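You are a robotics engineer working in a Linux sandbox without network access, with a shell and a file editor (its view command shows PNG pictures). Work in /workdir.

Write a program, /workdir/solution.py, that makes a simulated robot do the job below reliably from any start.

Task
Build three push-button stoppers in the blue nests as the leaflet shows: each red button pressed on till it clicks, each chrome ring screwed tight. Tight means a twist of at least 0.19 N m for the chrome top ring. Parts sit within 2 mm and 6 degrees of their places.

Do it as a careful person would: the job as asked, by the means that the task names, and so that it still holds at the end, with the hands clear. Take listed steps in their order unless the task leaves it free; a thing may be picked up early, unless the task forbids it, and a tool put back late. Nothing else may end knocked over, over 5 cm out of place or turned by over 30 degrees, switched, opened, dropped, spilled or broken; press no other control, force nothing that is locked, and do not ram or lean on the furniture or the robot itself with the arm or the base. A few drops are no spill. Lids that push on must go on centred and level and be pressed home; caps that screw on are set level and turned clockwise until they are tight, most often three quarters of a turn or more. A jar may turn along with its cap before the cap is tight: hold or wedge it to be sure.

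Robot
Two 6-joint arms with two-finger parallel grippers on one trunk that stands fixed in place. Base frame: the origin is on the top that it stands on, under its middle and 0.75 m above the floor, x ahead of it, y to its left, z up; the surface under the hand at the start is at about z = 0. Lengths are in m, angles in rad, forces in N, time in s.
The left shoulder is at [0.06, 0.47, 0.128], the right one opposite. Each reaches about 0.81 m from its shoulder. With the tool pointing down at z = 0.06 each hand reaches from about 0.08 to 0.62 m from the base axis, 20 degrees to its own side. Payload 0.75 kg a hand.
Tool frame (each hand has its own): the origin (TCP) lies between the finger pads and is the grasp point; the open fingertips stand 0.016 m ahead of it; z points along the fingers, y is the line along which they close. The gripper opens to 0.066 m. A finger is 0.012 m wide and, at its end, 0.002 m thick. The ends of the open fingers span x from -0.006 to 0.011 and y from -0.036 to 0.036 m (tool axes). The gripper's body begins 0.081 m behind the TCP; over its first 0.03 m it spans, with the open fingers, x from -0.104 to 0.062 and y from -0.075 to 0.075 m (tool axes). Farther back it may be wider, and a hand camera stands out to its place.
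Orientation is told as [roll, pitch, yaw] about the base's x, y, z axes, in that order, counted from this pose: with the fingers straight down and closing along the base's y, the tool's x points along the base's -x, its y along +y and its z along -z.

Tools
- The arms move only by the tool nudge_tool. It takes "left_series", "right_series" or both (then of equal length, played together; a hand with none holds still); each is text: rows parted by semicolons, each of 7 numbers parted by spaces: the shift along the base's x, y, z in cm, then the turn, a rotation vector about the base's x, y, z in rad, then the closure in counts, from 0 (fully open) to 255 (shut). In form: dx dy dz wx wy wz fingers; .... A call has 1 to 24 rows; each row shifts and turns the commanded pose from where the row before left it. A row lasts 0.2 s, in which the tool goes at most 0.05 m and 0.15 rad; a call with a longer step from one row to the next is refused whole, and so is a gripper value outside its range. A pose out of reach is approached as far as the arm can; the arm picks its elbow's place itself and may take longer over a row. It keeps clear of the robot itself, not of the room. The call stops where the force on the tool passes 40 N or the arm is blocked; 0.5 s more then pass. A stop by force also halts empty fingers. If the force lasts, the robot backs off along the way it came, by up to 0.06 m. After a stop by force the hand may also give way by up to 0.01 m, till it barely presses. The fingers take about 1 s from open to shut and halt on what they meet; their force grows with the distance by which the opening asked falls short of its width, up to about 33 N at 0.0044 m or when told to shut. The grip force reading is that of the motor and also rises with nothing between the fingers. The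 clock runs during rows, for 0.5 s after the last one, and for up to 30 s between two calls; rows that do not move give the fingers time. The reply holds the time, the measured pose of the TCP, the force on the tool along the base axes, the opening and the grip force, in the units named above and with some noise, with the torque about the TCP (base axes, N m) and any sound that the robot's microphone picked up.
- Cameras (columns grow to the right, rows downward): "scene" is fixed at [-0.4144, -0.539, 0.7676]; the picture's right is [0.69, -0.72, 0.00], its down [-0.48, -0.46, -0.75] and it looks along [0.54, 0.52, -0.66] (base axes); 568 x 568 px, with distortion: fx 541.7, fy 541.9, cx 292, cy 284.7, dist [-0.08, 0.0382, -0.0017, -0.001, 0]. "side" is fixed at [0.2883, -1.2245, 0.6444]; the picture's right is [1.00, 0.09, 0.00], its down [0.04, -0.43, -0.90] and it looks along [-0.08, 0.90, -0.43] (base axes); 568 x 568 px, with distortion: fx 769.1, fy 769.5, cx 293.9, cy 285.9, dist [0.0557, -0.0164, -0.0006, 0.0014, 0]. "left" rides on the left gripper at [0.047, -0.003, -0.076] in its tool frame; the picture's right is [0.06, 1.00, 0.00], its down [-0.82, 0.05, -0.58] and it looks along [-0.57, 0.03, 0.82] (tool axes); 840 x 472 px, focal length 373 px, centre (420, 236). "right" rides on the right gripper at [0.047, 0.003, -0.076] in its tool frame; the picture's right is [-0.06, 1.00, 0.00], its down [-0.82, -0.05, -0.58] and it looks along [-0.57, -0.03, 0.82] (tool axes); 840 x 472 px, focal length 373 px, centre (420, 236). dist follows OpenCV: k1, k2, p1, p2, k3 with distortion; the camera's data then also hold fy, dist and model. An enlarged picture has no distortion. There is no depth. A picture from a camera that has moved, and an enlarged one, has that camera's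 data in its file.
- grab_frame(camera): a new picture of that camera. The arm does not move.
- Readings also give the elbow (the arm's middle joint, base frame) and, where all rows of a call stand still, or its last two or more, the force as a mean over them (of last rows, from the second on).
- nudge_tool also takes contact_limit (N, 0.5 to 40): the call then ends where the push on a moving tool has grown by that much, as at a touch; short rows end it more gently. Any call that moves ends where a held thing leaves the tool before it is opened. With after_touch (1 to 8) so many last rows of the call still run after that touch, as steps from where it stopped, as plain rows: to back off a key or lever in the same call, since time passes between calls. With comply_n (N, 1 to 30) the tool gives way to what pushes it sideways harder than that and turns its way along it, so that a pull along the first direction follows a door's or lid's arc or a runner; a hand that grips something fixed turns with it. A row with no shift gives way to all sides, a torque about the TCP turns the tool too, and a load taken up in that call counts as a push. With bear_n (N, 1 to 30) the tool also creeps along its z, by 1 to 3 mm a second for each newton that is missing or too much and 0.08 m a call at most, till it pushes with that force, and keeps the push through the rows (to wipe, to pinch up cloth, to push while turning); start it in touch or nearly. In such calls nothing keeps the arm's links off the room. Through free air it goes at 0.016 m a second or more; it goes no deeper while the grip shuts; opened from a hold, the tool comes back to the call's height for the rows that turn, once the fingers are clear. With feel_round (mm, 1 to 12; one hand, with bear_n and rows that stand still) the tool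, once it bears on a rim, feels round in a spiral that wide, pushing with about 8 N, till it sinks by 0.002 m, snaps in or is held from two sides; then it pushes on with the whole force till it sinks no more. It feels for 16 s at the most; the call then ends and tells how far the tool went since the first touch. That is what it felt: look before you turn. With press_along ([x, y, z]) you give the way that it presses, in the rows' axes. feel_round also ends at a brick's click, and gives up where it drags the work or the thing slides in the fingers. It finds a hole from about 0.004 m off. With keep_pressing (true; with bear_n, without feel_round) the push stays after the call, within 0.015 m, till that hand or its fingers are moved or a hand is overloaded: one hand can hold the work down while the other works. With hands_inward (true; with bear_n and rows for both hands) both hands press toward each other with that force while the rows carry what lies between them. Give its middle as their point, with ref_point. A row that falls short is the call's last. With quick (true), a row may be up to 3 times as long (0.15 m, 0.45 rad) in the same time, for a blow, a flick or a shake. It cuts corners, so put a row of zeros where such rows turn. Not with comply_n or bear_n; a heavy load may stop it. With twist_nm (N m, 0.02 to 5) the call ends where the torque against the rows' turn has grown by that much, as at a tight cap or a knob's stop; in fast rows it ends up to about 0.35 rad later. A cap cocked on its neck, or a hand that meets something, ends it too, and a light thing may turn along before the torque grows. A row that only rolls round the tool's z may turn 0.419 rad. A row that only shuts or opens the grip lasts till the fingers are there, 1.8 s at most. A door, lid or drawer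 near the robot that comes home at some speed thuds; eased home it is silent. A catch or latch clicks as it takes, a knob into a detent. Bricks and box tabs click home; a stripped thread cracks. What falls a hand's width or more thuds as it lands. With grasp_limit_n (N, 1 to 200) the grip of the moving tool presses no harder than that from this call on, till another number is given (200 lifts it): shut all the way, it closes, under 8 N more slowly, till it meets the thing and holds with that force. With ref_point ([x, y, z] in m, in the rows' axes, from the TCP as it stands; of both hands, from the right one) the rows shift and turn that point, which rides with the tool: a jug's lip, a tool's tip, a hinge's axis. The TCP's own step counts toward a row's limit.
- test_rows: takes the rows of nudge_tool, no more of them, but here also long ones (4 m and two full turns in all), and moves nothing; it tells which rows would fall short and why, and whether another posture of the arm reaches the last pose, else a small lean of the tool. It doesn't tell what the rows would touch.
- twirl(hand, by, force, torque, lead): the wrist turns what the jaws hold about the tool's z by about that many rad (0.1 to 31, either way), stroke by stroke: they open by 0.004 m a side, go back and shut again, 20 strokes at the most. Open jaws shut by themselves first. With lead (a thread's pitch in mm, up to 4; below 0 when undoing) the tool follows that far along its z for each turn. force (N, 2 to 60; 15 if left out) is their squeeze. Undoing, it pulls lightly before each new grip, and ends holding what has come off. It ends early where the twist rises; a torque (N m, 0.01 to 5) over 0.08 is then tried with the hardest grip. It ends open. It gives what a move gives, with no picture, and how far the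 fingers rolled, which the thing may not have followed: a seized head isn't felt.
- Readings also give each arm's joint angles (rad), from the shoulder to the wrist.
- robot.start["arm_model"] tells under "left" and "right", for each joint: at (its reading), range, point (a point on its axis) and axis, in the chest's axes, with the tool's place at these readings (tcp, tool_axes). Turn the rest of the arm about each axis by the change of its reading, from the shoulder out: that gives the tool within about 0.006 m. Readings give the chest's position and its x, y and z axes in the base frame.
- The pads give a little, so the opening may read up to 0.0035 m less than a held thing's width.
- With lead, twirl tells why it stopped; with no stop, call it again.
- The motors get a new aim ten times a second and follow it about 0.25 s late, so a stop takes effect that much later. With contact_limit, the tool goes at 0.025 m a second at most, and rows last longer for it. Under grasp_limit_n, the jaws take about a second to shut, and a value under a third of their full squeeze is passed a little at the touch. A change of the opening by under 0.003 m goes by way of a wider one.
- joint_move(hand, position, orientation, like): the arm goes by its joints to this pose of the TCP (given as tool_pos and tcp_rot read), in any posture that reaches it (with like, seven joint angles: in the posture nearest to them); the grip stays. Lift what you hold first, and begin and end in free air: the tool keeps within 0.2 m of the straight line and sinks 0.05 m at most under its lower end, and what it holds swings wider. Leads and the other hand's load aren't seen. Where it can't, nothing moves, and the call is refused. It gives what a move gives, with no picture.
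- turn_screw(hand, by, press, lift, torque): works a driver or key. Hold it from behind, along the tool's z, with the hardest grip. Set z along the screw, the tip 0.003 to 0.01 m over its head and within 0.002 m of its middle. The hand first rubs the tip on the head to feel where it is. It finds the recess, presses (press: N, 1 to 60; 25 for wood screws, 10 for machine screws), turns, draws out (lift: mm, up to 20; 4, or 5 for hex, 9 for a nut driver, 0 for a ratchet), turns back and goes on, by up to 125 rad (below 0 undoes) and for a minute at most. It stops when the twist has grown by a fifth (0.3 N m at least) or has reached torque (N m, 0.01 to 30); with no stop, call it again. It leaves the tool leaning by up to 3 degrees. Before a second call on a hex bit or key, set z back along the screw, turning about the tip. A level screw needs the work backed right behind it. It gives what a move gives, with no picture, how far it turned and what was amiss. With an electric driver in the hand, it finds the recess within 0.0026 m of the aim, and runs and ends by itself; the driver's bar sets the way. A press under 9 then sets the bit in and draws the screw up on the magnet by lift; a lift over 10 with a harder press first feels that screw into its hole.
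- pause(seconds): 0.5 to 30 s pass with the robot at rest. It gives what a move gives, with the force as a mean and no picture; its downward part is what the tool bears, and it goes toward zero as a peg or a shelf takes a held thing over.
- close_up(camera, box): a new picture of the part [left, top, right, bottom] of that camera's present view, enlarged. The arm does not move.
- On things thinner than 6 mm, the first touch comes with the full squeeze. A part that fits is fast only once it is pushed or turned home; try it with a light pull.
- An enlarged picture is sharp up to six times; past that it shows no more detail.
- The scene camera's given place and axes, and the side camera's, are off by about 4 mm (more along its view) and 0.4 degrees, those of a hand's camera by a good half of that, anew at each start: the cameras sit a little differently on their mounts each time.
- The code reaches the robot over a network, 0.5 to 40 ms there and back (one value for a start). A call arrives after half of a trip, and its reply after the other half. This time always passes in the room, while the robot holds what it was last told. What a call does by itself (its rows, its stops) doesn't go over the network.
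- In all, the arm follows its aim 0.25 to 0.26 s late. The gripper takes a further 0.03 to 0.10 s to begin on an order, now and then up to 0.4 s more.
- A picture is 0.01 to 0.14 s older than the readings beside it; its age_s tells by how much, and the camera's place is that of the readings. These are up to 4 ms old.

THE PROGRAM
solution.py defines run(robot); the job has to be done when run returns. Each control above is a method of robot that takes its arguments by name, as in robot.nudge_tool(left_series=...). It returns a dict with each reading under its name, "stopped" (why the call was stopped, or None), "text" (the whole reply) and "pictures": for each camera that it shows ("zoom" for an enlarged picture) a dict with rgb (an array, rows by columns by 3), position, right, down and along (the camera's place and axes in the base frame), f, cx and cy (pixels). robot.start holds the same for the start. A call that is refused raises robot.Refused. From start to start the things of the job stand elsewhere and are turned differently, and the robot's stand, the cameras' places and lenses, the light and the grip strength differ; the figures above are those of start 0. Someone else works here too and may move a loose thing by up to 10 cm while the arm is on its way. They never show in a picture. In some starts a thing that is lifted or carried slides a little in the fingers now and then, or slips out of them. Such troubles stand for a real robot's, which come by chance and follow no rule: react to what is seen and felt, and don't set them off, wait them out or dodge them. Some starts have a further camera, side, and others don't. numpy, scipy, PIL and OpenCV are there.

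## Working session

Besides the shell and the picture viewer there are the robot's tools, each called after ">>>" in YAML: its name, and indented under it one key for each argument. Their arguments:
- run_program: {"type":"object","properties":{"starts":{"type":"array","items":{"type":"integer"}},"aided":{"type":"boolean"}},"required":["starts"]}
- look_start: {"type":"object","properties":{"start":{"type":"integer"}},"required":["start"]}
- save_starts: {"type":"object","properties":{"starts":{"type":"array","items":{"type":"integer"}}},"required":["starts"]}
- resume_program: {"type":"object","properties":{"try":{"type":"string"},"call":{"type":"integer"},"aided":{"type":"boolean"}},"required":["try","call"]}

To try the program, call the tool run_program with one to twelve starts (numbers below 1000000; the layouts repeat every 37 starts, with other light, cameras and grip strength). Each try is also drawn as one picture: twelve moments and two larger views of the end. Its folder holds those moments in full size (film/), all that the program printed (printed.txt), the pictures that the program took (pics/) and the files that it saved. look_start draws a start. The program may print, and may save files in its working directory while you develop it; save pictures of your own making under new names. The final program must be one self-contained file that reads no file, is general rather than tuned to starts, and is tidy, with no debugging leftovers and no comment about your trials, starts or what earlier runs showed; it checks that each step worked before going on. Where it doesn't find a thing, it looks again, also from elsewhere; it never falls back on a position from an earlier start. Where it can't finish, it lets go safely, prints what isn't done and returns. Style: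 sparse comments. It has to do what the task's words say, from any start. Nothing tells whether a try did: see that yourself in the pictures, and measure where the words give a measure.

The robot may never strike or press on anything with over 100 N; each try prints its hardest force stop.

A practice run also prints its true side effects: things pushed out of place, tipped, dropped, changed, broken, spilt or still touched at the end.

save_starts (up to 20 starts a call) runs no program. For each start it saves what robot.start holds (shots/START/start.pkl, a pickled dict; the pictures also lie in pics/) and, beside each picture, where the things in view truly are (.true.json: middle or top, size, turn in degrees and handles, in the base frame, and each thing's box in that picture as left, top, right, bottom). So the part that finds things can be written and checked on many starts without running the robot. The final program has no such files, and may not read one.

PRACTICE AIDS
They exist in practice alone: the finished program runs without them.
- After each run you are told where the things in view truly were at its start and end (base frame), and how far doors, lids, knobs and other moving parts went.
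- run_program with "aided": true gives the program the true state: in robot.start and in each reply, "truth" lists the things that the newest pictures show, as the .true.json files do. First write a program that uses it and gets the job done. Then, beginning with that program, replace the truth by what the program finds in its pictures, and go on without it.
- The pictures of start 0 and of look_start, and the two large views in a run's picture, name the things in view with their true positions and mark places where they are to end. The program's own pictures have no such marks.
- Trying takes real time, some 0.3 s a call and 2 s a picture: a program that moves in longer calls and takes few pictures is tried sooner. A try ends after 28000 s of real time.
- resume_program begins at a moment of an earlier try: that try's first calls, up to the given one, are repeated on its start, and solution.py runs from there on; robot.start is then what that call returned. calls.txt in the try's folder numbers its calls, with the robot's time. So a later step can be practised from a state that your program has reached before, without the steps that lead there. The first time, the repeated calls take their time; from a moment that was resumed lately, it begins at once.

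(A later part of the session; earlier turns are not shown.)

```bash
cd /workdir && cat src/m3_view.py src/m4_jig.py
```

```text
# ---------------------------------------------------------------- pictures

FINGERTIPS = np.array([[-1, 0, 16], [8.5, 0, 16]]) * MM
PAD = np.array([.002, 0, .012])


def camera_pose(picture):
    u, _, v = np.linalg.svd(np.array([picture['right'], picture['down'], picture['along']], float).T)
    pose = shift(*picture['position'])
    pose[:3, :3] = u @ v
    return pose


def sample(image, uv):
    uv = np.clip(uv - .5, -9, 9999).astype(np.float32)
    return cv2.remap(image, uv[..., 0], uv[..., 1], cv2.INTER_LINEAR)


class View:
    """A hand camera's picture; its pose follows the arm's present calibration."""

    def __init__(self, arm, picture, q, opening):
        self.arm, self.q, self.opening, self.white_balance = arm, q, opening, arm.white_balance
        self.focal, self.centre = picture['f'], np.array([picture['cx'], picture['cy']])
        self.image = cv2.GaussianBlur((picture['rgb'] * arm.white_balance).astype(np.float32), (0, 0), .6)
        self.colours = colour_maps(self.image)
        self.update()

    def update(self):
        self.tool = self.arm.pose_at(self.q)
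        self.pose = self.tool @ self.arm.mount
        self.eye = self.pose[:3, 3]
        self.clear = np.ones(self.image.shape[:2], np.float32)
        for side in (-1, 1):
            self.blank(self.clear, carry(self.tool, finger_corners(side, self.opening)), 3)

    def pixels(self, local):
        return local[..., :2] / np.maximum(local[..., 2:], .004) * self.focal + self.centre

    def project(self, points):
        return self.pixels((points - self.eye) @ self.pose[:3, :3])

    def shows(self, points):
        return sample(self.clear, self.project(np.atleast_2d(points))[None]).min() > .5

    def blank(self, mask, points, margin=1):
        polygon = cv2.convexHull(self.project(points).astype(np.int32))
        cv2.fillConvexPoly(mask, polygon, 0)
        cv2.polylines(mask, [polygon], True, 0, max(2 * margin, 1))


def colour_maps(image):
    """Soft masks of the colours that matter; black and steel are told apart against the mat's brightness."""
    r, g, b = np.log(cv2.GaussianBlur(image, (0, 0), .7) + 8).transpose(2, 0, 1)
    maps = {'blue': ramp(b - r, .38, .73) * ramp(b - g, .05, .23),
            'mat': ramp(g - r, .05, .16) * ramp(g - b, -.02, .04),
            'red': ramp(r - g, .3, .6) * ramp(b - g, -.47, -.27),
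            'orange': ramp(r - b, .65, 1.05) * ramp(g - b, .32, .52) * ramp(r - g, .15, .35)}
    green = maps['mat'] * (g - r) > .23
    level = np.percentile(g[green], 30) if green.sum() > 2000 else np.log(75)
    sharp = np.log(image[..., 1] + 8)
    texture = cv2.blur(np.hypot(cv2.Sobel(sharp, -1, 1, 0), cv2.Sobel(sharp, -1, 0, 1)) / 8, (3, 3))
    maps['grey'] = np.clip(1 - sum(maps.values()), 0, 1)
    maps['steel'] = maps['grey'] * ramp(g - level, .15, .45)
    maps['black'] = maps['grey'] - maps['steel']
    maps['brown'] = ramp(r - b, .25, .5)
    maps['wire'] = maps['grey'] * ramp(texture, .02, .045) * ramp(cv2.dilate(g, np.ones((3, 3))) - level, -.1, .2)
    return maps


def finger_corners(side, opening):
    corners = np.array([[8.5, 0, 16], [-1, 0, 16], [8.5, 2, 16], [-18, 0, -60], [31, 0, -60], [31, 32, -60],
                        [-18, 32, -60]]) * MM
    return (corners + [0, opening / 2, 0]) * [1, side, 1]


# ---------------------------------------------------------------- fitting outlines to pictures

ROUND = np.linspace(0, 2 * np.pi, 48, endpoint=False)


def lathe(*profile, x=0, y=0):
    """Points of a round, convex piece from (radius, height) pairs in mm."""
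    return np.vstack([np.c_[x + r * np.cos(ROUND), y + r * np.sin(ROUND), np.full(len(ROUND), z)]
                      for r, z in profile]) * MM


def block(xs, ys, zs):
    return np.array([[x, y, z] for x in xs for y in ys for z in zs]) * MM


def silhouette(view, pose, piece, spacing=3):
    """Evenly spaced points of a convex piece's outline, with outward normals in the picture."""
    uv = view.project(carry(pose, piece))
    order = cv2.convexHull(uv.astype(np.float32), returnPoints=False).ravel()
    order = np.r_[order, order[0]]
    sides = np.diff(uv[order], axis=0)
    lengths = np.linalg.norm(sides, axis=1) + 1e-9
    ends = np.cumsum(lengths)
    count = int(np.clip(ends[-1] / spacing, 16, 160))
    along = (np.arange(count) + .5) * ends[-1] / count
    k = np.searchsorted(ends, along)
    back = ((ends[k] - along) / lengths[k])[:, None]
    return piece[order[k]] * back + piece[order[k + 1]] * (1 - back), sides[k, ::-1] * [1, -1] / lengths[k, None]


def covered(view, pose, points, piece):
    """How many pixels deep the points lie inside a piece's outline."""
    polygon = cv2.convexHull(view.project(carry(pose, piece)).astype(np.float32))
    return np.array([cv2.pointPolygonTest(polygon, (u, v), True) for u, v in view.project(carry(pose, points)).tolist()])


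def find_edges(view, uv, normals, inner, outer, reach):
    """Offsets along the normals to the strongest edge between the two colours."""
    offsets = np.arange(-reach - 4, reach + 4.1, .5)
    line = uv[:, None] + normals[:, None] * offsets[:, None]
    colour, inner, outer = (sample(image, line) for image in (view.image, inner, outer))
    count, rows = len(offsets) - 16, np.arange(len(uv))
    contrast = np.linalg.norm(colour[:, 9:-7] - colour[:, 7:-9], axis=2)
    gate = (inner[:, 2:2 + count] + inner[:, 4:4 + count]) * (outer[:, 12:12 + count] + outer[:, 14:14 + count]) / 4
    k = np.clip((np.sqrt(contrast) * gate).argmax(1), 1, count - 2)
    for _ in range(2):
        k = np.clip(k + np.argmax([contrast[rows, k + d] for d in (-1, 0, 1)], axis=0) - 1, 1, count - 2)
    before, peak, after = (contrast[rows, k + d] for d in (-1, 0, 1))
    fraction = np.clip(.5 * (before - after) / np.minimum(before - 2 * peak + after, -1e-6), -1, 1)
    return offsets[8 + k] + .5 * fraction, (gate[rows, k] > .4) & (peak > 2.5)


@dataclass
class Fit:
    pose: np.ndarray
    edges: int
    support: float
    information: np.ndarray


def fit_outline(view, outline, guess, spread, reaches, start=None, clear=None):
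    """Moves a model until its outline lies on the picture's edges.

    The outline yields (points, normals, inner colour, outer colour). The spread is the doubt in the guess: six
    deviations along the base axes, or a matrix whose columns are the ways it may be wrong."""
    spread = np.asarray(spread, float)
    prior = np.linalg.inv(np.diag(spread ** 2) if spread.ndim == 1 else spread @ spread.T)
    pose, clear = guess if start is None else start, view.clear if clear is None else clear
    for reach in reaches:
        found, expected = [np.zeros((0, 7))], 0
        for points, normals, inner, outer in outline(view, pose):
            if len(points):
                uv = view.project(carry(pose, points))
                offset, good = find_edges(view, uv, normals, inner, outer, reach)
                visible = sample(clear, uv[None])[0] > .9
                found.append(np.c_[points, normals, uv + normals * offset[:, None]][good & visible])
                expected += visible.sum()
        points, normals, edges = np.hsplit(np.vstack(found), [3, 5])
        for _ in range(4):
            world = carry(pose, points)
            local = (world - view.eye) @ view.pose[:3, :3]
            miss = ((edges - view.pixels(local)) * normals).sum(1)
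            slope = np.c_[normals, -(normals * local[:, :2]).sum(1) / local[:, 2]] * view.focal / local[:, 2:]
            slope = slope @ view.pose[:3, :3].T
            jacobian = np.c_[slope, np.cross(world - pose[:3, 3], slope)]
            weighted = jacobian.T / (1 + (miss / max(.2 * reach, .5)) ** 2) / max(.3 * reach, 1) ** 2
            information = weighted @ jacobian
            pose = stepped(pose, np.linalg.solve(information + prior, weighted @ miss - prior @ step_between(guess, pose)))
    close = int((abs(miss) < 1.2).sum())
    return Fit(pose, close, close / max(expected, 1), information)


# ---------------------------------------------------------------- the jig, and calibration on it

NEST_PITCH = 85
NEST_TOP = .033
NEST = lathe((26, 9.5), (26, 32.3), (25, 33.3))


def jig_outline(view, pose):
    blue, mat, steel = (view.colours[name] for name in ('blue', 'mat', 'steel'))
    for y in (-NEST_PITCH, 0, NEST_PITCH):
        yield *silhouette(view, pose, NEST + [0, y * MM, 0]), blue, steel + mat
        floor, mouth = lathe((17, 9.5), y=y), lathe((17, 31.3), y=y)
        for near, far in ((floor, mouth), (mouth, floor)):
            points, normals = silhouette(view, pose, near)
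            shown = covered(view, pose, points, far) > 2
            yield points[shown], -normals[shown], blue, view.colours['grey']
    points, normals = silhouette(view, pose, block((-58, 42), (-135, 135), (0, 8.8)), 6)
    top = points[:, 2] > .007
    yield points[top], normals[top], steel, mat


def fingertip_outline(view, pose):
    for side in (-1, 1):
        corners = (np.array([[8.3, 0, 16], [-1, 0, 16], [-6.5, 0, -8.3]]) * MM + [0, view.opening / 2, 0]) * [1, side, 1]
        for a, b in zip(corners, corners[1:]):
            along = np.diff(view.project(carry(pose, [a, b])), axis=0)[0]
            normal = along[::-1] * [-side, side] / np.linalg.norm(along)
            points = np.linspace(a, b, 16)[1:-1]
            yield points, np.tile(normal, (len(points), 1)), view.colours['black'], 1 - view.colours['black']


def plate_colour(view, jig):
    points = carry(jig, [[x, y, .01] for x in (-.02, .02, .033) for y in (-.125, -.0425, .0425, .125)])
    uv = view.project(points)[None]
    colours = sample(view.image, uv)[0] / view.white_balance
    return colours[(sample(view.clear, uv)[0] > .9) & (colours.max(1) < 235) & (colours.min(1) > 50)]


def find_jig(view):
    """Best place for three blue rings in a row."""
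    cell, height = .003, NEST_TOP - .006
    xs, ys = np.meshgrid(np.arange(0, .6, cell), np.arange(-.4, .4, cell), indexing='ij')
    top = sample(view.colours['blue'], view.project(np.dstack([xs, ys, np.full_like(xs, height)])))
    u, v = np.mgrid[-45:46, -45:46] * cell
    best = 0, None
    for yaw in np.radians(np.arange(-60, 61, 4)):
        for pitch in np.array([.9, 1, 1.1]) * NEST_PITCH * MM:
            radius = np.min([np.hypot(u + k * pitch * np.sin(yaw), v - k * pitch * np.cos(yaw)) for k in (-1, 0, 1)], 0)
            rings = (radius < .029) & (radius > .012)
            score = cv2.filter2D(top, -1, (rings - 1. * ((radius > .036) & (radius < .046))) / rings.sum())
            if score.max() > best[0]:
                best = score.max(), shift(xs.flat[score.argmax()], ys.flat[score.argmax()]) @ turn(z=yaw)
    return best[1] if best[0] > .35 else None


def align_jig(view, guess):
    """Swings the expected jig about the camera until its nests cover the blue in the picture."""
    template = np.zeros_like(view.clear)
    for y in (-NEST_PITCH, 0, NEST_PITCH):
        nest = np.ones_like(template)
        view.blank(nest, carry(guess, NEST + [0, y * MM, 0]))
        template += 1 - nest
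    template = (template - cv2.blur(template, (41, 41))) * view.clear
    score = cv2.matchTemplate(cv2.copyMakeBorder(view.colours['blue'], 50, 50, 50, 50, 0), template, cv2.TM_CCORR)
    down, right = np.array(np.unravel_index(score.argmax(), score.shape)) - 50
    return view.pose @ turn(-down / view.focal, right / view.focal) @ inverse(view.pose) @ guess


class Calibration:
    """Joint offsets and camera mounts of both arms, and the jig's place, from views of the jig."""
    ARM_SPREAD = np.array([12, 12, 12, 50, 50, 50, 3, 3, 3, 6, 6, 6, 3, 3, 2]) * 1e-3
    LOOSENESS = np.diag(np.array([.4, .4, .4, 1.5, 1.5, 1.5]) ** 2) * 1e-6

    def __init__(self, arms, jig):
        self.arms, self.jig = arms, jig
        self.values = np.r_[np.zeros(15 * len(arms)), jig[:2, 3], heading(jig[:, 0])]
        self.spread = np.r_[np.tile(self.ARM_SPREAD, len(arms)), .2, .2, .3]
        self.expected = self.values.copy()
        self.sightings = []
        self.fingertips, self.greys = ({arm: [] for arm in arms} for _ in range(2))

    def add(self, view, guess):
        fit = fit_outline(view, jig_outline, guess, [.03] * 3 + [.12] * 3, (16, 12, 8, 5, 3, 2, 2))
        if fit.edges < 90 or fit.support < .45:
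            return False
        axes = np.kron(np.eye(2), fit.pose[:3, :3])
        doubt = np.linalg.inv(axes.T @ fit.information @ axes + np.eye(6) * 100) * 4 + self.LOOSENESS
        self.sightings.append((view.arm, view.q, inverse(view.pose) @ fit.pose, np.linalg.inv(np.linalg.cholesky(doubt))))
        tips = fit_outline(view, fingertip_outline, view.tool, [.004] * 3 + [1e-5] * 3, (26, 14, 8, 4, 2, 2), clear=np.ones_like(view.clear))
        if tips.support > .65:
            self.fingertips[view.arm].append((inverse(view.pose) @ tips.pose)[:3, 3])
        self.greys[view.arm] += list(plate_colour(view, fit.pose))
        if len(self.greys[view.arm]) > 15:
            view.arm.white_balance = np.median([grey.mean() / grey for grey in self.greys[view.arm]], axis=0)
        self.solve()
        view.update()
        return True

    def residuals(self, values):
        x, y, yaw = values[-3:]
        jig, out = shift(x, y) @ turn(z=yaw), []
        own = dict(zip(self.arms, values[:-3].reshape(-1, 15)))
        for arm, q, seen, weight in self.sightings:
            camera = shift(*own[arm][12:]) @ forward(arm.name, q + own[arm][:6]) @ stepped(arm.stated_mount, own[arm][6:12])
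            out.append(weight @ step_between(np.eye(4), inverse(jig) @ camera @ seen))
        for arm, seen in self.fingertips.items():
            if seen:
                out.append(carry(stepped(arm.stated_mount, own[arm][6:12]), np.median(seen, axis=0)) / .0004)
        return np.concatenate(out + [(values - self.expected) / self.spread])

    def solve(self):
        self.values = least_squares(self.residuals, self.values, x_scale=self.spread, loss='soft_l1', f_scale=2).x
        x, y, yaw = self.values[-3:]
        self.jig = shift(x, y) @ turn(z=yaw)
        for arm, own in zip(self.arms, self.values[:-3].reshape(-1, 15)):
            arm.offset, arm.mount, arm.base = own[:6], stepped(arm.stated_mount, own[6:12]), own[12:]
```

```bash
cd /workdir && cat src/m5_parts.py
```

```text
# ---------------------------------------------------------------- parts

YAWS = np.radians(np.arange(0, 360, 15))
FAINT, SURE = .36, .55


def upright(pose):
    return pose[2, 2] > .985


def facing(view, pose):
    """1 where the camera looks straight at a part's top, -1 at its foot."""
    return pose[:3, 2] @ (view.eye - pose[:3, 3]) / np.linalg.norm(view.eye - pose[:3, 3])


@dataclass(eq=False)
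class Kind:
    """A part's frame has its origin in the middle of its foot, z along its axis, x toward the body's lug.

    Heights are those of the foot, over the table: where it meets the stack (entry) and where it belongs (seat).
    The fingertips stay above the rim. A fallen part rests with its axis near one of the tilts, in degrees.
    Circles are further edges on its top or foot, as (radius, height) in mm."""
    name: str
    radius: float
    height: float
    colour: str
    pieces: list
    width: float
    grip: float
    entry: float
    seat: float
    rim: float
    tilts: tuple = ()
    circles: tuple = ()
    hole: np.ndarray = None

    def lowest(self, pose):
        return carry(pose, np.vstack([*self.pieces, [0, 0, 0]]))[:, 2].min()

    def rest(self, tilt, yaw):
        """The pose at that tilt on the table, with its middle over the origin."""
        pose = turn(z=yaw) @ turn(y=np.radians(tilt)) @ shift(z=-self.height / 2)
        return raised(pose, -self.lowest(pose))

    def rests(self, tilt):
        return [self.rest(tilt, yaw) for yaw in (YAWS if tilt % 180 else [0])]

    def outline(self, view, pose, any_ground=False):
        inner = view.colours[self.colour]
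        outer = np.ones_like(inner) if any_ground and self.colour in ('steel', 'grey') else 1 - inner
        for piece in self.pieces:
            points, normals = silhouette(view, pose, piece)
            for other in self.pieces:
                if other is not piece and len(points):
                    bare = covered(view, pose, points, other) < -.5
                    points, normals = points[bare], normals[bare]
            yield points, normals, inner, outer
        if self.hole is not None and facing(view, pose) > .3:
            points, normals = silhouette(view, pose, self.hole)
            yield points, -normals, inner, np.ones_like(inner) if self.colour == 'grey' else outer

    def edges(self, view, pose):
        """Like the outline, but whatever the colours, and with the edges where the part shows against itself."""
        eye, anything = carry(inverse(pose), view.eye)[2], np.ones_like(view.clear)
        circles = [lathe((radius, z)) for radius, z in self.circles if (eye - z * MM) * np.sign(z * MM - self.height / 2) > .03]

        def depth(piece):
            return max(piece[:, 2].min() - eye, eye - piece[:, 2].max())

        for line in self.pieces + circles:
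            points, normals = silhouette(view, pose, line)
            for piece in self.pieces:
                if depth(piece) < depth(line) - .001 and len(points):
                    bare = covered(view, pose, points, piece) < -.5
                    points, normals = points[bare], normals[bare]
            yield points, normals, anything, anything


VALVE = Kind('valve', .015, .062, 'steel', [lathe((15, 1.5), (15, 4)), lathe((5, 4), (5, 60), (3, 62))],
             width=.01, grip=.042, entry=.033, seat=.01, rim=.033, tilts=(100, 87), circles=((15, 0),))
GASKET = Kind('gasket', .0145, .004, 'orange', [lathe((14.5, 0), (14.5, 3.2))],
              width=.029, grip=.001, entry=.072, seat=.014, rim=.033, tilts=(90, 65, 42, 20), circles=((6.5, 3.5), (6.5, 0)))
BODY = Kind('body', .027, .042, 'grey', [lathe((25.5, 21), (27, 23), (27, 32), (25.5, 34)),
                                           lathe((24.2, 34), (24.2, 40.5), (23.3, 42)), lathe((16.2, 0), (16.2, 20))],
            width=.054, grip=.029, entry=.072, seat=.018, rim=.033, tilts=(90, 62, 180, 166),
            circles=((10.75, 42), (23.3, 42), (5.5, 0), (16, 0)), hole=lathe((10.75, 42)))
SPRING = Kind('spring', .008, .022, 'wire', [lathe((7.3, .5), (7.8, 1.3), (7.8, 20.7), (7.3, 21.5))],
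              width=.016, grip=.015, entry=.072, seat=.04, rim=.06, tilts=(90,))
BUTTON = Kind('button', .014, .016, 'red', [lathe((14, .3), (14, 13.5), (12.5, 16))],
              width=.028, grip=.009, entry=.072, seat=.062, rim=.06, tilts=(88, 180), circles=((6, 0), (14, 0)))
RING = Kind('ring', .0285, .019, 'steel', [lathe((27.8, 14.4), (25.6, 17.4), (22, 19.6))],
            width=.057, grip=.008, entry=.066, seat=.056, rim=.048, hole=lathe((15.1, 17.8)))
KINDS = VALVE, GASKET, BODY, SPRING, BUTTON, RING
REVERSIBLE = GASKET, SPRING


@dataclass(eq=False)
class Part:
    kind: Kind
    pose: np.ndarray
    quality: float = 0
    lug_seen: bool = False

    @property
    def middle(self):
        return carry(self.pose, [0, 0, self.kind.height / 2])

    @property
    def post(self):
        """The upright cylinder round it: x, y, radius, top."""
        points = carry(self.pose, np.vstack(self.kind.pieces))
        return [*self.middle[:2], np.linalg.norm((points - self.middle)[:, :2], axis=1).max(), points[:, 2].max()]

    def meets(self, other):
        return distance(self.middle, other.middle) < max(self.kind.radius, other.kind.radius, .016)

    def lies_like(self, other):
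        cosine = self.pose[:3, 2] @ other.pose[:3, 2]
        aligned = (abs(cosine) if self.kind in REVERSIBLE else cosine) > .97
        return aligned and self.kind is other.kind and abs(self.middle - other.middle).max() < .012


def surest(parts, quality):
    return sorted((part for part in parts if part.quality > quality), key=lambda part: -part.quality)


def hide(view, part):
    for piece in part.kind.pieces:
        view.blank(view.clear, carry(part.pose, piece), 2)


def coloured_places(view, kind, rest, cells):
    """Those places on the table where a picture has enough of a part's colour."""
    inner = view.colours[kind.colour]
    window = int(kind.radius * 1.6 * view.focal / view.eye[2]) + 3
    uv = view.project(cells + [0, 0, carry(rest, kind.pieces[0])[:, 2].mean()]).astype(int)
    shown = (uv >= 0).all(1) & (uv < inner.shape[::-1]).all(1) & (np.linalg.norm(cells - view.eye, axis=1) < .52)
    cells, uv = cells[shown], uv[shown]
    return cells[cv2.blur(inner * view.clear, (window, window))[uv[:, 1], uv[:, 0]] > .2][:30000]


def likely_places(view, kind, rest, cells):
    """Scores places on the table by the colours just inside and outside the outline a part would have there."""
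    if not len(cells):
        return []
    inner, corners = view.colours[kind.colour], carry(rest, np.vstack(kind.pieces)[::3])
    ways = np.c_[np.cos(ROUND[::3]), np.sin(ROUND[::3]), np.zeros(16)]
    slant = (cells - view.eye)[:, :2] / (view.eye[2] - corners[:, 2].mean())
    sectors, sector = np.unique(np.round(slant * 8), axis=0, return_inverse=True)
    reach = ways @ corners.T + (sectors / 8 @ ways[:, :2].T)[..., None] * corners[:, 2]
    rim = cells[:, None] + corners[reach.argmax(2)][sector.ravel()]
    margin = ways * np.maximum(np.linalg.norm(cells - view.eye, axis=1), .2)[:, None, None]
    inside, outside = view.project(rim - margin * .01), view.project(rim + margin * .0175)
    seen = sample(view.clear, inside) * sample(view.clear, outside)
    score = (sample(inner, inside) * (1 - sample(inner, outside)) * seen).sum(1) / np.maximum(seen.sum(1), 13)
    places = []
    while score.max() > .42 and len(places) < 8:
        best = cells[score.argmax()]
        places.append((score.max(), shift(*best) @ rest))
        score[np.linalg.norm(cells - best, axis=1) < kind.radius * 1.5] = 0
    return places


def share(view, pose, points, colour):
    """Mean of a colour over those points of a part that the fingers do not hide."""
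    uv = view.project(carry(pose, points))[None]
    seen = sample(view.clear, uv)
    return (sample(view.colours[colour], uv) * seen).sum() / max(seen.sum(), 1)


def overlap(view, kind, pose):
    """How much more of a part's colour lies inside its outline than in a band round it."""
    outside = np.ones_like(view.clear)
    for piece in kind.pieces:
        view.blank(outside, carry(pose, piece), 0)
    size = 2 * int(.004 * view.focal / np.linalg.norm(pose[:3, 3] - view.eye)) + 1
    band = outside - cv2.erode(outside, np.ones((size, size)))
    inner = cv2.morphologyEx(view.colours[kind.colour], cv2.MORPH_CLOSE, np.ones((size // 2, size // 2)))
    inside, round_it = ((inner * view.clear * mask).sum() / max(mask.sum(), 1) for mask in (1 - outside, band))
    return inside - round_it


def contrast(view, kind, pose, moves=np.zeros((1, 3)), blur=1):
    """How much of a part's edges, after each of some moves, lies along edges in the picture."""
    light = cv2.GaussianBlur(np.log(view.image + 12), (0, 0), blur)
    points, normals = (np.vstack(column)[::blur] for column in list(zip(*kind.edges(view, pose)))[:2])
    uv = view.project(carry(pose, points) + moves[:, None])
    across, along = (np.linalg.norm(sample(light, uv + step) - sample(light, uv - step), axis=2)
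                     for step in (1.5 * blur * normals, 1.5 * blur * normals[:, ::-1] * [1, -1]))
    return (ramp(across - along, .02, .15) * sample(view.clear, uv)).mean(1)


def dimple(view, pose, height):
    """How much darker than the rest the middle of a button's face gets."""
    middle, rest = (sample(view.image, view.project(carry(pose, lathe(*((r, height) for r in radii))))[None])[0, :, 0]
                    for radii in ((2, 3, 4, 5, 6), (9, 10)))
    return 1 - np.percentile(middle + 8, 5) / np.percentile(rest + 8, 10)


def ripple(view, pose):
    """How strongly the brightness along a lying spring follows the pitch of its coils."""
    along = np.linspace(.002, .02, 37)
    light = np.log(sample(view.image, view.project(raised(pose, .007)[:3, 3] + along[:, None] * pose[:3, 2])[None])[0, :, 0] + 8)
    return abs(np.mean((light - light.mean()) * np.exp(2j * np.pi * along / .0045)))


def looks_right(view, kind, pose):
    if kind is BODY:
        return share(view, pose, lathe((6, 42), (14, 42), (20, 42), (26, 32)) if upright(pose) else lathe((12, 26)), 'black') > .45
    if kind is RING:
        return share(view, pose, lathe((20, 19), (24, 18)), 'steel') > .45 > share(view, pose, lathe((5, 17), (10, 17)), 'steel')
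    if kind is VALVE:
        points = lathe((2, 20), (2, 35), (2, 50), (10, 4))
        return share(view, pose, points, 'grey') > .75 and share(view, pose, points, 'steel') > .4
    if kind is BUTTON and abs(facing(view, pose)) > .3:
        foot = facing(view, pose) < 0
        return (dimple(view, pose, 0 if foot else 16) > .25) == foot
    return kind is not SPRING or upright(pose) or abs(facing(view, pose)) > .7 or ripple(view, pose) > .1


def locate(view, kind, guess, any_ground=False):
    """Fits a part that rests on the table near the guess."""
    spread = [.004, .004, .0005] + ([1e-5] * 3 if abs(guess[2, 2]) > .99 else [.02, .02, .15])
    scale = view.focal / np.linalg.norm(guess[:3, 3] - view.eye)
    return fit_outline(view, lambda *at: kind.outline(*at, any_ground), guess, spread, (round(.003 * scale) + 1, 3, 2))


def turned_to_lug(view, pose, doubt=9):
    """The body's pose with x toward the white mark on its lug, or None if the mark is not seen."""
    angles = np.radians(np.arange(360))
    ways = np.c_[np.cos(angles), np.sin(angles), np.zeros(360)]
    uv = view.project(carry(pose, np.array([ways * radius + [0, 0, .0332] for radius in (.029, .030, .031, .033)])))
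    grey = (sample(view.colours['grey'], uv[:3]) * sample(view.clear, uv[:3])).min(0)
    red = sample(view.image, uv)[..., 0] + 8
    light, tip = np.log(red[:3].mean(0)), np.log(red[3])
    flanks = np.max([np.min([np.roll(ring, side * k) for k in steps], axis=0)
                     for ring, steps in ((light, (5, 6, 7)), (tip, (3, 4, 5))) for side in (-1, 1)], axis=0)
    score = (light - flanks) * grey * np.exp(-.5 * (wrapped(angles) / doubt) ** 2)
    k = score.argmax()
    if score[k] < .45:
        return None
    near = np.arange(-6, 7)
    weight = np.maximum(light[(k + near) % 360] - (light[k] + flanks[k]) / 2, 0)
    return pose @ turn(z=np.radians(k + near @ weight / weight.sum()))


def sighting(view, kind, pose, quality):
    lug = turned_to_lug(view, pose) if kind is BODY and upright(pose) else None
    return Part(kind, pose, quality) if lug is None else Part(kind, lug, quality + .2, True)


def locate_held(view, kind, held, doubt, reaches, any_ground=False):
    """Fits a part between the fingers, which may have slid along the pads or swung between them."""
    guess, axes, spread = view.tool @ held, view.tool[:3, :3], np.zeros((6, 6))
    spread[:3, :3] = axes * [doubt, .0006, doubt]
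    spread[3:, 3:] = axes * [.004, 15 * doubt, .004]
    spread[:3, 3:] = np.cross(spread[3:, 3:].T, guess[:3, 3] - carry(view.tool, PAD)).T
    return fit_outline(view, lambda *at: kind.outline(*at, any_ground), guess, spread, reaches)


STEM = lathe((5, 14), (5, 70), (3, 72))


def locate_stem(view, nest):
    def outline(view, pose):
        points, normals = silhouette(view, pose, STEM, 2)
        upper = points[:, 2] > .031
        yield points[upper], normals[upper], view.colours['grey'], np.ones_like(view.clear)

    return fit_outline(view, outline, nest, [.002, .002, .0002, 1e-5, 1e-5, 1e-5], (8, 4, 2, 2))


def shows_seated(view, kind, seat):
    """Whether a picture shows a part in its place on the stack."""
    nest = raised(seat, -kind.seat)
    if kind is VALVE:
        stem = locate_stem(view, nest)
        return stem.support > .45 and distance(stem.pose[:, 3], nest[:, 3]) < .003
    if kind in (GASKET, SPRING):
        face, colour = (lathe((9, 18), (11, 18)), 'brown') if kind is GASKET else (lathe((7, 61)), 'wire')
        shown = (covered(view, nest, face, STEM) < -2) & (kind is SPRING or covered(view, nest, face, lathe((18, 33))) > 1)
        return share(view, nest, face[shown], colour) > .4 if shown.any() else False
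    fit = fit_outline(view, lambda *at: kind.outline(*at, kind is not BUTTON), seat,
                      [.0015, .0015, .003, .02, .02, 1e-5], (8, 4, 2, 2))
    if fit.support < (.3 if kind is RING else .55) or abs(fit.pose - seat)[:3, 3].max() > .003:
        return False
    if kind is BODY:
        lug = turned_to_lug(view, fit.pose)
        return lug is not None and abs(wrapped(heading(lug[:, 0]) - heading(seat[:, 0]))) < .1
    return kind is BUTTON or share(view, fit.pose, lathe((20, 19), (24, 18)), 'steel') > .45
```

```bash
cd /workdir && cat src/m6_station.py
```

```text
# ---------------------------------------------------------------- the station

HAND_SPHERES = np.array([[0, 60, -96, 18], [0, -60, -96, 18], [0, 0, -108, 35], [50, 0, -85, 16], [-80, 0, -114, 30],
                         [0, 0, -160, 40], [0, 0, -200, 42]]) * MM
FINGER_SPHERES = np.array([[6, 20, -52, 24], [5, 9, -20, 15], [4, 4, 0, 9], [4, 1, 11, 5]]) * MM


def hand_spheres(opening):
    fingers = [(FINGER_SPHERES + [0, opening / 2, 0, 0]) * [1, side, 1, 1] for side in (-1, 1)]
    return np.vstack([HAND_SPHERES, *fingers])


def from_box(points, low, high):
    return np.linalg.norm(np.maximum(np.maximum(low - points, points - high), 0), axis=-1)


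def from_rod(points, a, b):
    a, b = np.array(a), np.array(b)
    along = np.clip((points - a) @ (b - a) / ((b - a) @ (b - a)), 0, 1)
    return np.linalg.norm(points - a - along[:, None] * (b - a), axis=1)


def from_posts(points, posts):
    """Distances to upright cylinders given as (x, y, radius, top)."""
    sideways = np.linalg.norm(points[:, None, :2] - posts[:, :2], axis=2) - posts[:, 2]
    above = points[:, 2:] - posts[:, 3]
    return np.hypot(np.maximum(sideways, 0), np.maximum(above, 0)) + np.minimum(np.maximum(sideways, above), 0)


def kept_above(arm, q, height):
    pose = arm.pose_at(q)
    lifted = arm.solve(raised(pose, height - pose[2, 3])) if pose[2, 3] < height - .002 else None
    return q if lifted is None else lifted


ALONG_LEAFLET = np.arange(-.36, .4, .01)
PEGS = np.array([[.04, y, 0] for y in (.21, .28, .35)])
ON_PEG = shift(z=.034)
ROBOT_FEET = np.array([[-.005, 0, .052, .07], [.06, .47, .085, .2], [.06, -.47, .085, .2],
                       [.06, .47, .1, .008], [.06, -.47, .1, .008]])


class Station:
    """Both arms, the fixtures round the jig, and where the loose parts were last seen."""

    def __init__(self, robot):
        self.robot = robot
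        self.arms = [Arm(robot, name) for name in SHOULDER]
        self.jig = None
        self.leaflet, self.paper = (-.3, .34), np.zeros(len(ALONG_LEAFLET))
        self.loose, self.places, self.fitted = [], None, [0, 0, 0]
        self.cells = np.array([[x, y, .01] for x in np.arange(-.06, .68, .02) for y in np.arange(-.6, .62, .02)])

    def nest(self, index):
        return self.jig @ shift(y=(index - 1) * NEST_PITCH * MM)

    def needs(self, kind):
        return min(self.fitted) <= KINDS.index(kind)

    def from_furniture(self, points):
        local = carry(inverse(self.jig), points)
        x, y, z = local.T
        leaflet = np.maximum(from_box(local, [.19, self.leaflet[0], 0], [1, self.leaflet[1], .265]), .868 * (.19 - x) + .497 * z)
        cartons = from_box(np.c_[x, abs(y + .015), z], [.255, .38, 0], [1, .55, .075])
        return np.min([leaflet, cartons, .37 - x, .6 - y, from_rod(points, [0, 0, .04], [-.25, 0, .7]) - .03], axis=0)

    def note_leaflet(self, view):
        """Narrows down where the leaflet stands, from where its foot hides the mat."""
        points = carry(self.jig, [[.2, y, .018] for y in ALONG_LEAFLET])
        uv = view.project(points)[None]
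        seen = sample(view.clear, uv)[0] * (np.linalg.norm(points - view.eye, axis=1) < .6)
        inside = ((ALONG_LEAFLET - carry(inverse(self.jig), view.eye)[1]) * (ALONG_LEAFLET - .03) > 0)
        self.paper += seen * (sample(view.colours['steel'], uv)[0] * inside - sample(view.colours['mat'], uv)[0])
        score = np.convolve(np.clip(self.paper, -1, 1), np.ones(41), 'same')
        likely = ALONG_LEAFLET[(score > score.max() - 1.5) & (abs(ALONG_LEAFLET - .03) < .13)]
        if len(likely):
            self.leaflet = likely[0] - .21, likely[-1] + .21

    def stacks(self):
        """The nests, their pins and what has been fitted, as upright cylinders."""
        posts = []
        for index, count in enumerate(self.fitted):
            pieces = [(0, 0, .026, NEST_TOP), (-.031, .009, .003, .047), (-.031, -.009, .003, .047)]
            pieces += [(0, 0, kind.radius, kind.seat + kind.height) for kind in KINDS[:count]]
            posts += [[*carry(self.nest(index), [x, y, 0])[:2], radius, top] for x, y, radius, top in pieces]
        return posts

    def posts(self, away_from=None):
        """What stands on the table, leaving out the thing at a given point."""
        pegs = [[*peg[:2], .008, .046] for peg in carry(self.jig, PEGS)]
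        posts = np.vstack([ROBOT_FEET, pegs, self.stacks(), *(part.post for part in self.loose)])
        return posts if away_from is None else posts[np.linalg.norm(posts[:, :2] - away_from[:2], axis=1) > .008]

    def clearance(self, arm, q, opening, posts):
        """Smallest gap between the hand and anything round it."""
        spheres = hand_spheres(opening)
        points = carry(arm.pose_at(q), spheres[:, :3])
        elbow = carry(shift(*SHOULDER[arm.name]) @ turn(z=q[0]) @ turn(y=q[1]), [0, 0, .3])
        gaps = np.min([self.from_furniture(points), from_posts(points, posts).min(1),
                       from_rod(points, SHOULDER[arm.name], elbow) - .03], axis=0) - spheres[:, 3]
        over_table = (points[:, 2] - spheres[:, 3])[:len(HAND_SPHERES)]
        return min(gaps.min(), over_table.min(), self.from_furniture(elbow[None])[0] - .03)

    def allows(self, arm, pose, margin=.015):
        q = arm.solve(pose)
        return q is not None and self.clearance(arm, q, FULL_OPENING, self.posts()) > margin

    def travel(self, arm, goal, rest=2):
        """Goes through free air, drawn in toward the shoulder where the direct way is tight."""
        target = arm.solve(goal)
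        if target is None:
            raise Failed(f'the {arm.name} arm cannot reach that far')
        drawn_in = joints_for(arm.name, tool_pose(SHOULDER[arm.name] + [.28, 0, .06]))
        first, last = (np.r_[q[0], drawn_in[1:5], q[5]] for q in (arm.q, target))
        best = -np.inf, None
        for stops in ([target], [last, target], [first, target], [first, last, target]):
            path, here = [], arm.q
            for q in stops:
                length = np.linalg.norm(forward(arm.name, q)[:3, 3] - forward(arm.name, here)[:3, 3])
                turning = max(abs(q - here).max(), abs(q[0] - q[5] - here[0] + here[5]))
                path += list(np.linspace(here, q, int(max(length / .036, turning / .125)) + 2)[1:])
                here = q
            path = [kept_above(arm, q, min(arm.pose[2, 3], goal[2, 3])) for q in path]
            gaps = [1] if self.jig is None else [self.clearance(arm, q, arm.width, self.posts()) for q in [arm.q] + path]
            score = min(gaps) - min(gaps[0], gaps[-1], .025)
            if score > best[0]:
                best = score, path
            if score > -.002:
                break
        reply = arm.follow(best[1], rest)
        if reply['stopped'] or np.linalg.norm(step_between(arm.pose, goal)[:3]) > .04:
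            raise Failed(f'the {arm.name} arm was stopped on its way: {reply["stopped"]}')

    def home(self, arm):
        return tool_pose(SHOULDER[arm.name] * [1, .97, 1] + [.22, 0, .1])

    def park(self, arm):
        if np.linalg.norm(step_between(arm.pose, self.home(arm))[:3]) > .03:
            self.travel(arm, self.home(arm), rest=0)

    def call_in(self, arm):
        for other in self.arms:
            if other is not arm:
                self.park(other)

    def look_from(self, arm, pose):
        self.call_in(arm)
        arm.set_opening(FULL_OPENING)
        self.travel(arm, pose)
        return arm.look()

    def calibrate(self):
        calibration = None
        for arm in self.arms:
            side = np.sign(SHOULDER[arm.name][1])
            for x, y in ((.28, .21), (.24, .14), (.33, .26), (.2, .26), (.33, .14)):
                view = self.look_from(arm, tool_pose([x, side * y, .26], -side * np.pi / 2, .26))
                guess = find_jig(view)
                if guess is not None:
                    trial = calibration or Calibration(self.arms, guess)
                    if trial.add(view, guess):
                        calibration, self.jig = trial, trial.jig
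                        break
            else:
                raise Failed('the jig was not found')
            good = 0
            for yaw, lean, gap in ((0, 0, .25), (1.3, .3, .25), (2.7, -.25, .21), (1.5, 0, .2), (0, .6, .3),
                                   (-1.4, 0, .2), (-2.7, -.1, .2), (-.8, .3, .22)):
                for index in (1, 1 + side):
                    point = carry(self.nest(index), [0, 0, NEST_TOP])
                    pose = tool_pose(point, heading(point - SHOULDER[arm.name]) + yaw, lean)
                    pose = pose @ shift(.28 * gap - .047, 0, .076 - .96 * gap)
                    if self.allows(arm, pose):
                        view = self.look_from(arm, pose)
                        good += calibration.add(view, align_jig(view, self.jig))
                        self.jig = calibration.jig
                        if good > 2:
                            self.note_leaflet(view)
                        break
            if good < 4:
                raise Failed(f'the {arm.name} camera could not be calibrated on the jig')

    def in_sight(self, camera):
        """Which table cells a camera shows closely enough, past the open fingers."""
        local = carry(inverse(camera), self.cells)
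        u, v = (local[:, :2] / np.maximum(local[:, 2:], .01)).T
        past_fingers = (v < -.27 + .15 * np.maximum(abs(u) - .4, 0)) | (abs(u) < .2 + .3 * (v + .1))
        return (abs(u) < .85) & (v > -.55) & (v < .25) & past_fingers & (np.linalg.norm(local, axis=1) < .47)

    def lookouts(self, arm):
        for bearing in np.radians(np.arange(-110, 41, 25)) * np.sign(SHOULDER[arm.name][1]):
            for radius in (.2, .3, .4, .48):
                point = carry(shift(*SHOULDER[arm.name]) @ turn(z=bearing), [radius, 0, .1])
                for yaw in (-2.8, -1.9, -1, 0, 1, 1.9, 2.8):
                    for lean in (0, .3):
                        pose = tool_pose(point, bearing + yaw, lean)
                        if self.allows(arm, pose, .04):
                            yield pose

    def survey(self, near=None):
        """Yields pictures of the table: always from where most is unseen, and first near a given point."""
        unseen = (self.from_furniture(self.cells) > .01) & (from_posts(self.cells, ROBOT_FEET).min(1) > 0)
        unseen &= np.min([np.linalg.norm(self.cells[:, :2] - point[:2], axis=1) for point in SHOULDER.values()], 0) < .66
        weight = np.ones(len(self.cells)) if near is None else 1 / (.01 + ((self.cells - near)[:, :2] ** 2).sum(1)) ** 3
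        options = [(arm, pose, self.in_sight(pose @ arm.mount)) for arm in self.arms for pose in self.lookouts(arm)]

        def worth(option):
            arm, pose, cells = option
            effort = 4 + abs(arm.solve(pose) - arm.q).max() + 2 * (arm is not active)
            return weight[cells & unseen].sum() / effort if (cells & unseen).sum() > 3 else 0

        while True:
            active = max(self.arms, key=lambda arm: distance(arm.pose[:, 3], self.home(arm)[:, 3]))
            arm, pose, cells = best = max(options, key=worth)
            if not worth(best):
                return
            view = self.look_from(arm, pose)
            self.observe(view)
            unseen &= ~cells
            yield view

    def floor(self, point):
        """Height of the table or of the plate that lies on it."""
        x, y, _ = carry(inverse(self.jig), point)
        if abs(x + .008) < .05 and abs(y) < .135:
            return .01
        return .006 if abs(x - .037) < .025 and abs(abs(y) - .28) < .1 else 0

    def guesses(self, view, kind, rests):
        """Scored poses at which a picture may show a part in one of these rests."""
        if self.places is None:
            places = np.array(np.meshgrid(np.arange(-.1, .72, .002), np.arange(-.66, .68, .002), 0)).reshape(3, -1).T
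            taken = np.vstack([ROBOT_FEET[1:] * [1, 1, .8, 1], [[*self.nest(k)[:2, 3], .024, 1] for k in range(3)]])
            self.places = places[(self.from_furniture(places) > .004) & (from_posts(places, taken).min(1) > .004)]
        places = coloured_places(view, kind, rests[0], self.places)
        for rest in rests:
            for score, guess in likely_places(view, kind, rest, places):
                if self.from_furniture(np.linspace(guess[:3, 3], view.eye, 12)).min() > 0:
                    rise = (view.eye - guess[:3, 3]) / (view.eye[2] - guess[2, 3])
                    floor = 0 if rest is ON_PEG else self.floor(carry(guess, [0, 0, kind.height / 2]) + .006 * rise)
                    yield score, shift(*floor * rise) @ guess

    def hide_stacks(self, view):
        for x, y, radius, top in np.array(self.stacks()) / MM:
            view.blank(view.clear, lathe((radius, 10), (radius, top), x=x, y=y))

    def standing_parts(self, view, kind):
        found = []
        for rest in [ON_PEG] * (kind is GASKET) + [shift()]:
            for score, guess in self.guesses(view, kind, [rest]):
                on_peg = rest is ON_PEG and min(distance(guess[:, 3], peg) for peg in carry(self.jig, PEGS)) < .012
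                fit = locate(view, kind, guess)
                if fit.support > .45 and score * fit.support > .3 and looks_right(view, kind, fit.pose):
                    found.append(sighting(view, kind, fit.pose, score * fit.support + .3 * on_peg))
        return surest(found, FAINT)

    def fallen_parts(self, view, kind, quality):
        """What may be parts of a kind as they lie after a fall, apart from the nests and the parts of other kinds."""
        self.hide_stacks(view)
        for part in surest(self.loose, .7):
            if part.kind is not kind:
                hide(view, part)
        rated = surest([Part(kind, guess, overlap(view, kind, guess)) for rests in kind.fallen_rests()
                        for _, guess in self.guesses(view, kind, rests)], FAINT)
        found = []
        for k, part in enumerate(rated):
            if sum(part.meets(other) for other in rated[:k]) < 6:
                fit = locate(view, kind, part.pose)
                if fit.support > .15 and looks_right(view, kind, fit.pose):
                    unsupported = max((.65 if kind is SPRING else 1) - fit.support, .1)
                    found.append(Part(kind, fit.pose, overlap(view, kind, fit.pose) - .3 * unsupported))
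        view.update()
        return surest(found, quality)

    def observe(self, view):
        """Notes the standing parts that a picture shows, doubts those that it should show, and returns the former."""
        seen = []
        self.hide_stacks(view)
        for kind in filter(self.needs, (GASKET, BUTTON, BODY, RING, VALVE, SPRING)):
            for part in self.standing_parts(view, kind):
                if view.shows(part.middle) or all(kind is not other.kind for other in seen):
                    seen.append(self.remember(part))
                    hide(view, part)
        for part in [part for part in self.loose if part not in seen and upright(part.pose)]:
            rim = carry(part.pose, lathe((part.kind.radius / MM, part.kind.height / 2 / MM)))
            if np.linalg.norm(part.middle - view.eye) < .3 and view.shows(rim):
                part.quality -= .25
        self.loose = [part for part in self.loose if part.quality > FAINT]
        view.update()
        return seen

    def remember(self, part):
        for known in self.loose:
            if known.meets(part):
                if upright(known.pose) and (known.kind is part.kind or part.quality > known.quality):
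                    if known.lug_seen and not part.lug_seen and distance(known.middle, part.middle) < .006:
                        part.pose[:3, :3], part.lug_seen = known.pose[:3, :3], True
                    known.kind, known.pose, known.lug_seen = part.kind, part.pose, part.lug_seen
                    known.quality = max(min(part.quality, 1), known.quality)
                return known
        self.loose.append(part)
        return part

    def forget(self, *parts):
        self.loose = [part for part in self.loose if part not in parts]

    def stock(self, kind, quality=SURE):
        return surest([part for part in self.loose if part.kind is kind], quality)
```

```bash
cd /workdir && cat src/m7_plan.py
```

```text
# ---------------------------------------------------------------- choosing grasps

CARRY_HEIGHT = .088
LEEWAY = .012


@dataclass
class Way:
    """How one hand takes a part (at a height over its foot, where it has a given width) and where it puts it."""
    cost: float = np.inf
    arm: Arm = None
    yaw: float = 0
    lean: float = 0
    grip: float = 0
    width: float = 0
    put_yaw: float = 0
    target: np.ndarray = None


def standing(pose):
    return abs(pose[2, 2]) > .985


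def yaws_across(pose):
    """Tool headings at which the fingers close across a part's axis."""
    return YAWS if standing(pose) else heading(pose[:, 2]) + np.array([0, np.pi])


def lowest_tip(tool):
    return carry(tool, FINGERTIPS)[:, 2].min()


def grasp_pose(part, way):
    pose = tool_pose(carry(part.pose, [0, 0, way.grip]), way.yaw, way.lean) @ shift(*-PAD)
    floor = part.kind.lowest(part.pose)
    if part.kind is BODY and way.grip > BODY.grip:
        floor += .034
    elif floor > .025:
        return pose
    return raised(pose, max(floor + .001 - lowest_tip(pose), 0))


def hover_pose(grasp):
    """Back along the fingers, so that the part stays in the middle of the picture."""
    return grasp @ shift(z=-min((.115 - grasp[2, 3]) / -grasp[2, 2], .12))


def carry_pose(tool, kind, held):
    return raised(tool, CARRY_HEIGHT - min(lowest_tip(tool), kind.lowest(tool @ held)))


def gripped(part, way, tool):
    """A part's pose in the tool frame once the fingers have squared and centred it."""
    held = inverse(tool) @ part.pose @ shift(z=way.grip)
    held[:3, :3] = turn(*np.cross(held[:3, 2], held[:3, 2] * [1, 0, 1]))[:3, :3] @ held[:3, :3]
    held[1, 3] = 0
    flip = part.kind in REVERSIBLE and held[2, 2] > .15
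    return held @ (shift(z=part.kind.height - way.grip) @ turn(y=np.pi) if flip else shift(z=-way.grip))


def put_pose(kind, held, target, yaw):
    """The tool pose that holds a part at the target; the lug of a standing body settles the heading."""
    tilt = np.arctan2(target[:2, 2] @ [np.cos(yaw), np.sin(yaw)], target[2, 2])
    pose = tool_pose([0, 0, 0], yaw, np.arctan2(-held[0, 2], -held[2, 2]) - tilt)
    if kind is BODY and standing(target):
        pose = turn(z=heading(target[:, 0]) - heading((pose @ held)[:, 0])) @ pose
    return shift(*target[:3, 3] - carry(pose, held[:3, 3])) @ pose


def stop_short(put, rim):
    return raised(put, max(rim + .002 - lowest_tip(put), 0))


class Planner:
    def __init__(self, station):
        self.station = station
        self.tried = []

    def strain(self, arm, low, high, opening, posts):
        """How awkward it is to work at a pose and to come to it from above."""
        q, above = arm.solve(low), [arm.solve(pose) for pose in high]
        if q is None or any(joints is None for joints in above):
            return np.inf
        gap = self.station.clearance(arm, q, opening, posts)
        if gap < .001 or any(self.station.clearance(arm, joints, opening, posts) < .006 for joints in above):
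            return np.inf
        stretch, spheres = min(joints[2] for joints in [q, *above]), hand_spheres(opening)
        from_shoulder = np.linalg.norm((carry(low, spheres[:, :3]) - SHOULDER[arm.name])[:, :2], axis=1) - spheres[:, 3]
        return (4 * ramp(stretch, 1.2, .5) + 3 * ramp(gap, .012, 0) + ramp(gap, .03, 0) + 2 * ramp(q[2], 2.5, 2.95)
                + 2 * ramp(abs(q[5]), 2.4, 2.9) + .15 * abs(q[5]) + 2 * ramp(q[4], .5, .1)
                + 3 * np.arccos(min(-low[2, 2], 1)) + 4 * ramp(from_shoulder.min(), .12, .08))

    def setbacks(self, part):
        return sum(distance(place, part.middle) < .015 for place, _ in self.tried)

    def worn(self, part, way):
        """Extra cost of a way that is like one already tried at this place."""
        return sum(2 + 4 * (abs(wrapped(old.yaw - way.yaw)) + abs(old.lean - way.lean) < .3) for place, old in self.tried
                   if distance(place, part.middle) < .015 and old.arm is way.arm and abs(wrapped(old.yaw - way.yaw)) < .7)

    def ways(self, part):
        """Springs are held at the middle when they lie, bodies beside the lug, above it or, upside down, by the neck."""
        kind, leans = part.kind, (0, .25, -.25, .5, -.5) if upright(part.pose) else (0, .4, -.4, .7, -.7, .8, -.8, .9, -.9)
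        for arm, lean, yaw in product(self.station.arms, leans, yaws_across(part.pose)):
            way, lug = Way(0, arm, yaw, lean, kind.grip, kind.width), yaw - heading(part.pose[:, 0])
            if kind is SPRING and not standing(part.pose):
                way.grip = kind.height / 2
            elif kind is BODY and upright(part.pose):
                way.cost = abs(np.sin(lug)) + .5 * (np.cos(lug) > 0)
                if abs(np.sin(lug)) > .8:
                    way.cost, way.grip, way.width = 4, .039, .048
            elif kind is BODY and standing(part.pose):
                way.grip, way.width = .008, .0325
            yield way

    def grasps(self, part):
        station, posts, found = self.station, self.station.posts(part.middle), []
        for way in self.ways(part):
            grasp, opening = grasp_pose(part, way), min(way.width + LEEWAY, FULL_OPENING)
            held = gripped(part, way, grasp)
            way.cost += self.strain(way.arm, grasp, [hover_pose(grasp), carry_pose(grasp, part.kind, held)], opening, posts)
            if way.cost < np.inf:
                tips = carry(grasp, [[x, y, .016] for x in (-.003, .01) for y in (-opening / 2, opening / 2)])
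                way.cost += self.worn(part, way) + 3 * any(station.floor(tip) > tip[2] for tip in tips)
                found.append((way, held))
        return sorted(found, key=lambda option: option[0].cost)

    def put(self, arm, kind, held, target, rim):
        """Cost and heading of the easiest way to set a held part down."""
        posts, best = self.station.posts(target[:3, 3]), (np.inf, 0)
        for yaw in [0] if kind is BODY and standing(target) else yaws_across(target):
            pose = put_pose(kind, held, target, yaw)
            if pose[2, 2] < -.55:
                pose = stop_short(pose, rim)
                above = [carry_pose(pose, kind, held), hover_pose(pose)]
                best = min(best, (self.strain(arm, pose, above, kind.width + .008, posts), yaw))
        return best

    def direct(self, kind, grasps, target, rim):
        best, puts = Way(), {}
        for way, held in grasps:
            if way.cost >= best.cost:
                break
            key = way.arm, *held[:3, 0 if kind is BODY else 2].round(2)
            if key not in puts:
                puts[key] = self.put(way.arm, kind, held, target, rim)
            cost, yaw = puts[key]
            if way.cost + cost < best.cost:
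                best = replace(way, cost=way.cost + cost, put_yaw=yaw, target=target)
        return best

    def free_spots(self, part, goal):
        """Bare places on the mat, a few for each arm, from which the goal is easy to serve."""
        station = self.station
        cells, spots = station.cells, []
        room = np.minimum(from_posts(cells * [1, 1, 0], station.posts(part.middle)).min(1), station.from_furniture(cells) - .04)
        bare = [max(station.floor(cell + .04 * np.array([x, y, 0])) for x in (-1, 0, 1) for y in (-1, 0, 1)) == 0 for cell in cells]
        cells, room = cells[bare & (room > .05) & (cells[:, 0] > .1)], room[bare & (room > .05) & (cells[:, 0] > .1)]
        reach = [np.linalg.norm(cells[:, :2] - point[:2], axis=1) for point in SHOULDER.values()]
        for bother in (np.maximum(*reach), abs(reach[0] - .38), abs(reach[1] - .38)):
            score = bother + .2 * np.linalg.norm(cells - goal[:3, 3], axis=1) - np.minimum(room, .09)
            for _ in range(2):
                spots.append(cells[score.argmin()] * [1, 1, 0])
                score[np.linalg.norm(cells - spots[-1], axis=1) < .08] += 1
        return spots

    def righting(self, part, goal):
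        """A move that stands a fallen part on a free spot or, failing that, lays it where this can be done."""
        kind, grasps, spots = part.kind, self.grasps(part), self.free_spots(part, goal)
        for tilt in (0, min(kind.tilts, key=lambda tilt: abs(tilt - 90))):
            targets = [shift(*spot) @ kind.rest(tilt, yaw) for spot in spots for yaw in (YAWS[::3] if tilt or kind is BODY else [0])]
            ways = [way for way in (self.direct(kind, grasps, target, -.001) for target in targets) if way.arm]
            for way in ways if tilt else []:
                way.cost += min((onward.cost for onward, held in self.grasps(Part(kind, way.target)) if held[2, 2] < -.6), default=99)
            if ways:
                return min(ways, key=lambda way: way.cost)
        return Way()

    def route(self, part, goal, stopovers=1):
        """The first leg of the easiest way to the goal, with the cost of the whole."""
        if not upright(part.pose):
            return self.righting(part, goal)
        kind, grasps = part.kind, self.grasps(part)
        best = self.direct(kind, grasps, goal, kind.rim)
        if best.cost < 7 or not stopovers:
            return best
        for spot in self.free_spots(part, goal):
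            for heading_there in np.pi + np.array([0, .8, -.8, 1.6, -1.6] if kind is BODY else [0]):
                target = shift(*spot) @ turn(z=heading_there)
                first = self.direct(kind, grasps, target, -.001)
                if first.cost + 1 < best.cost:
                    part.pose, pose = target, part.pose
                    first.cost += self.route(part, goal, stopovers - 1).cost + 1
                    part.pose = pose
                    best = min(best, first, key=lambda way: way.cost)
                    break
        return best
```

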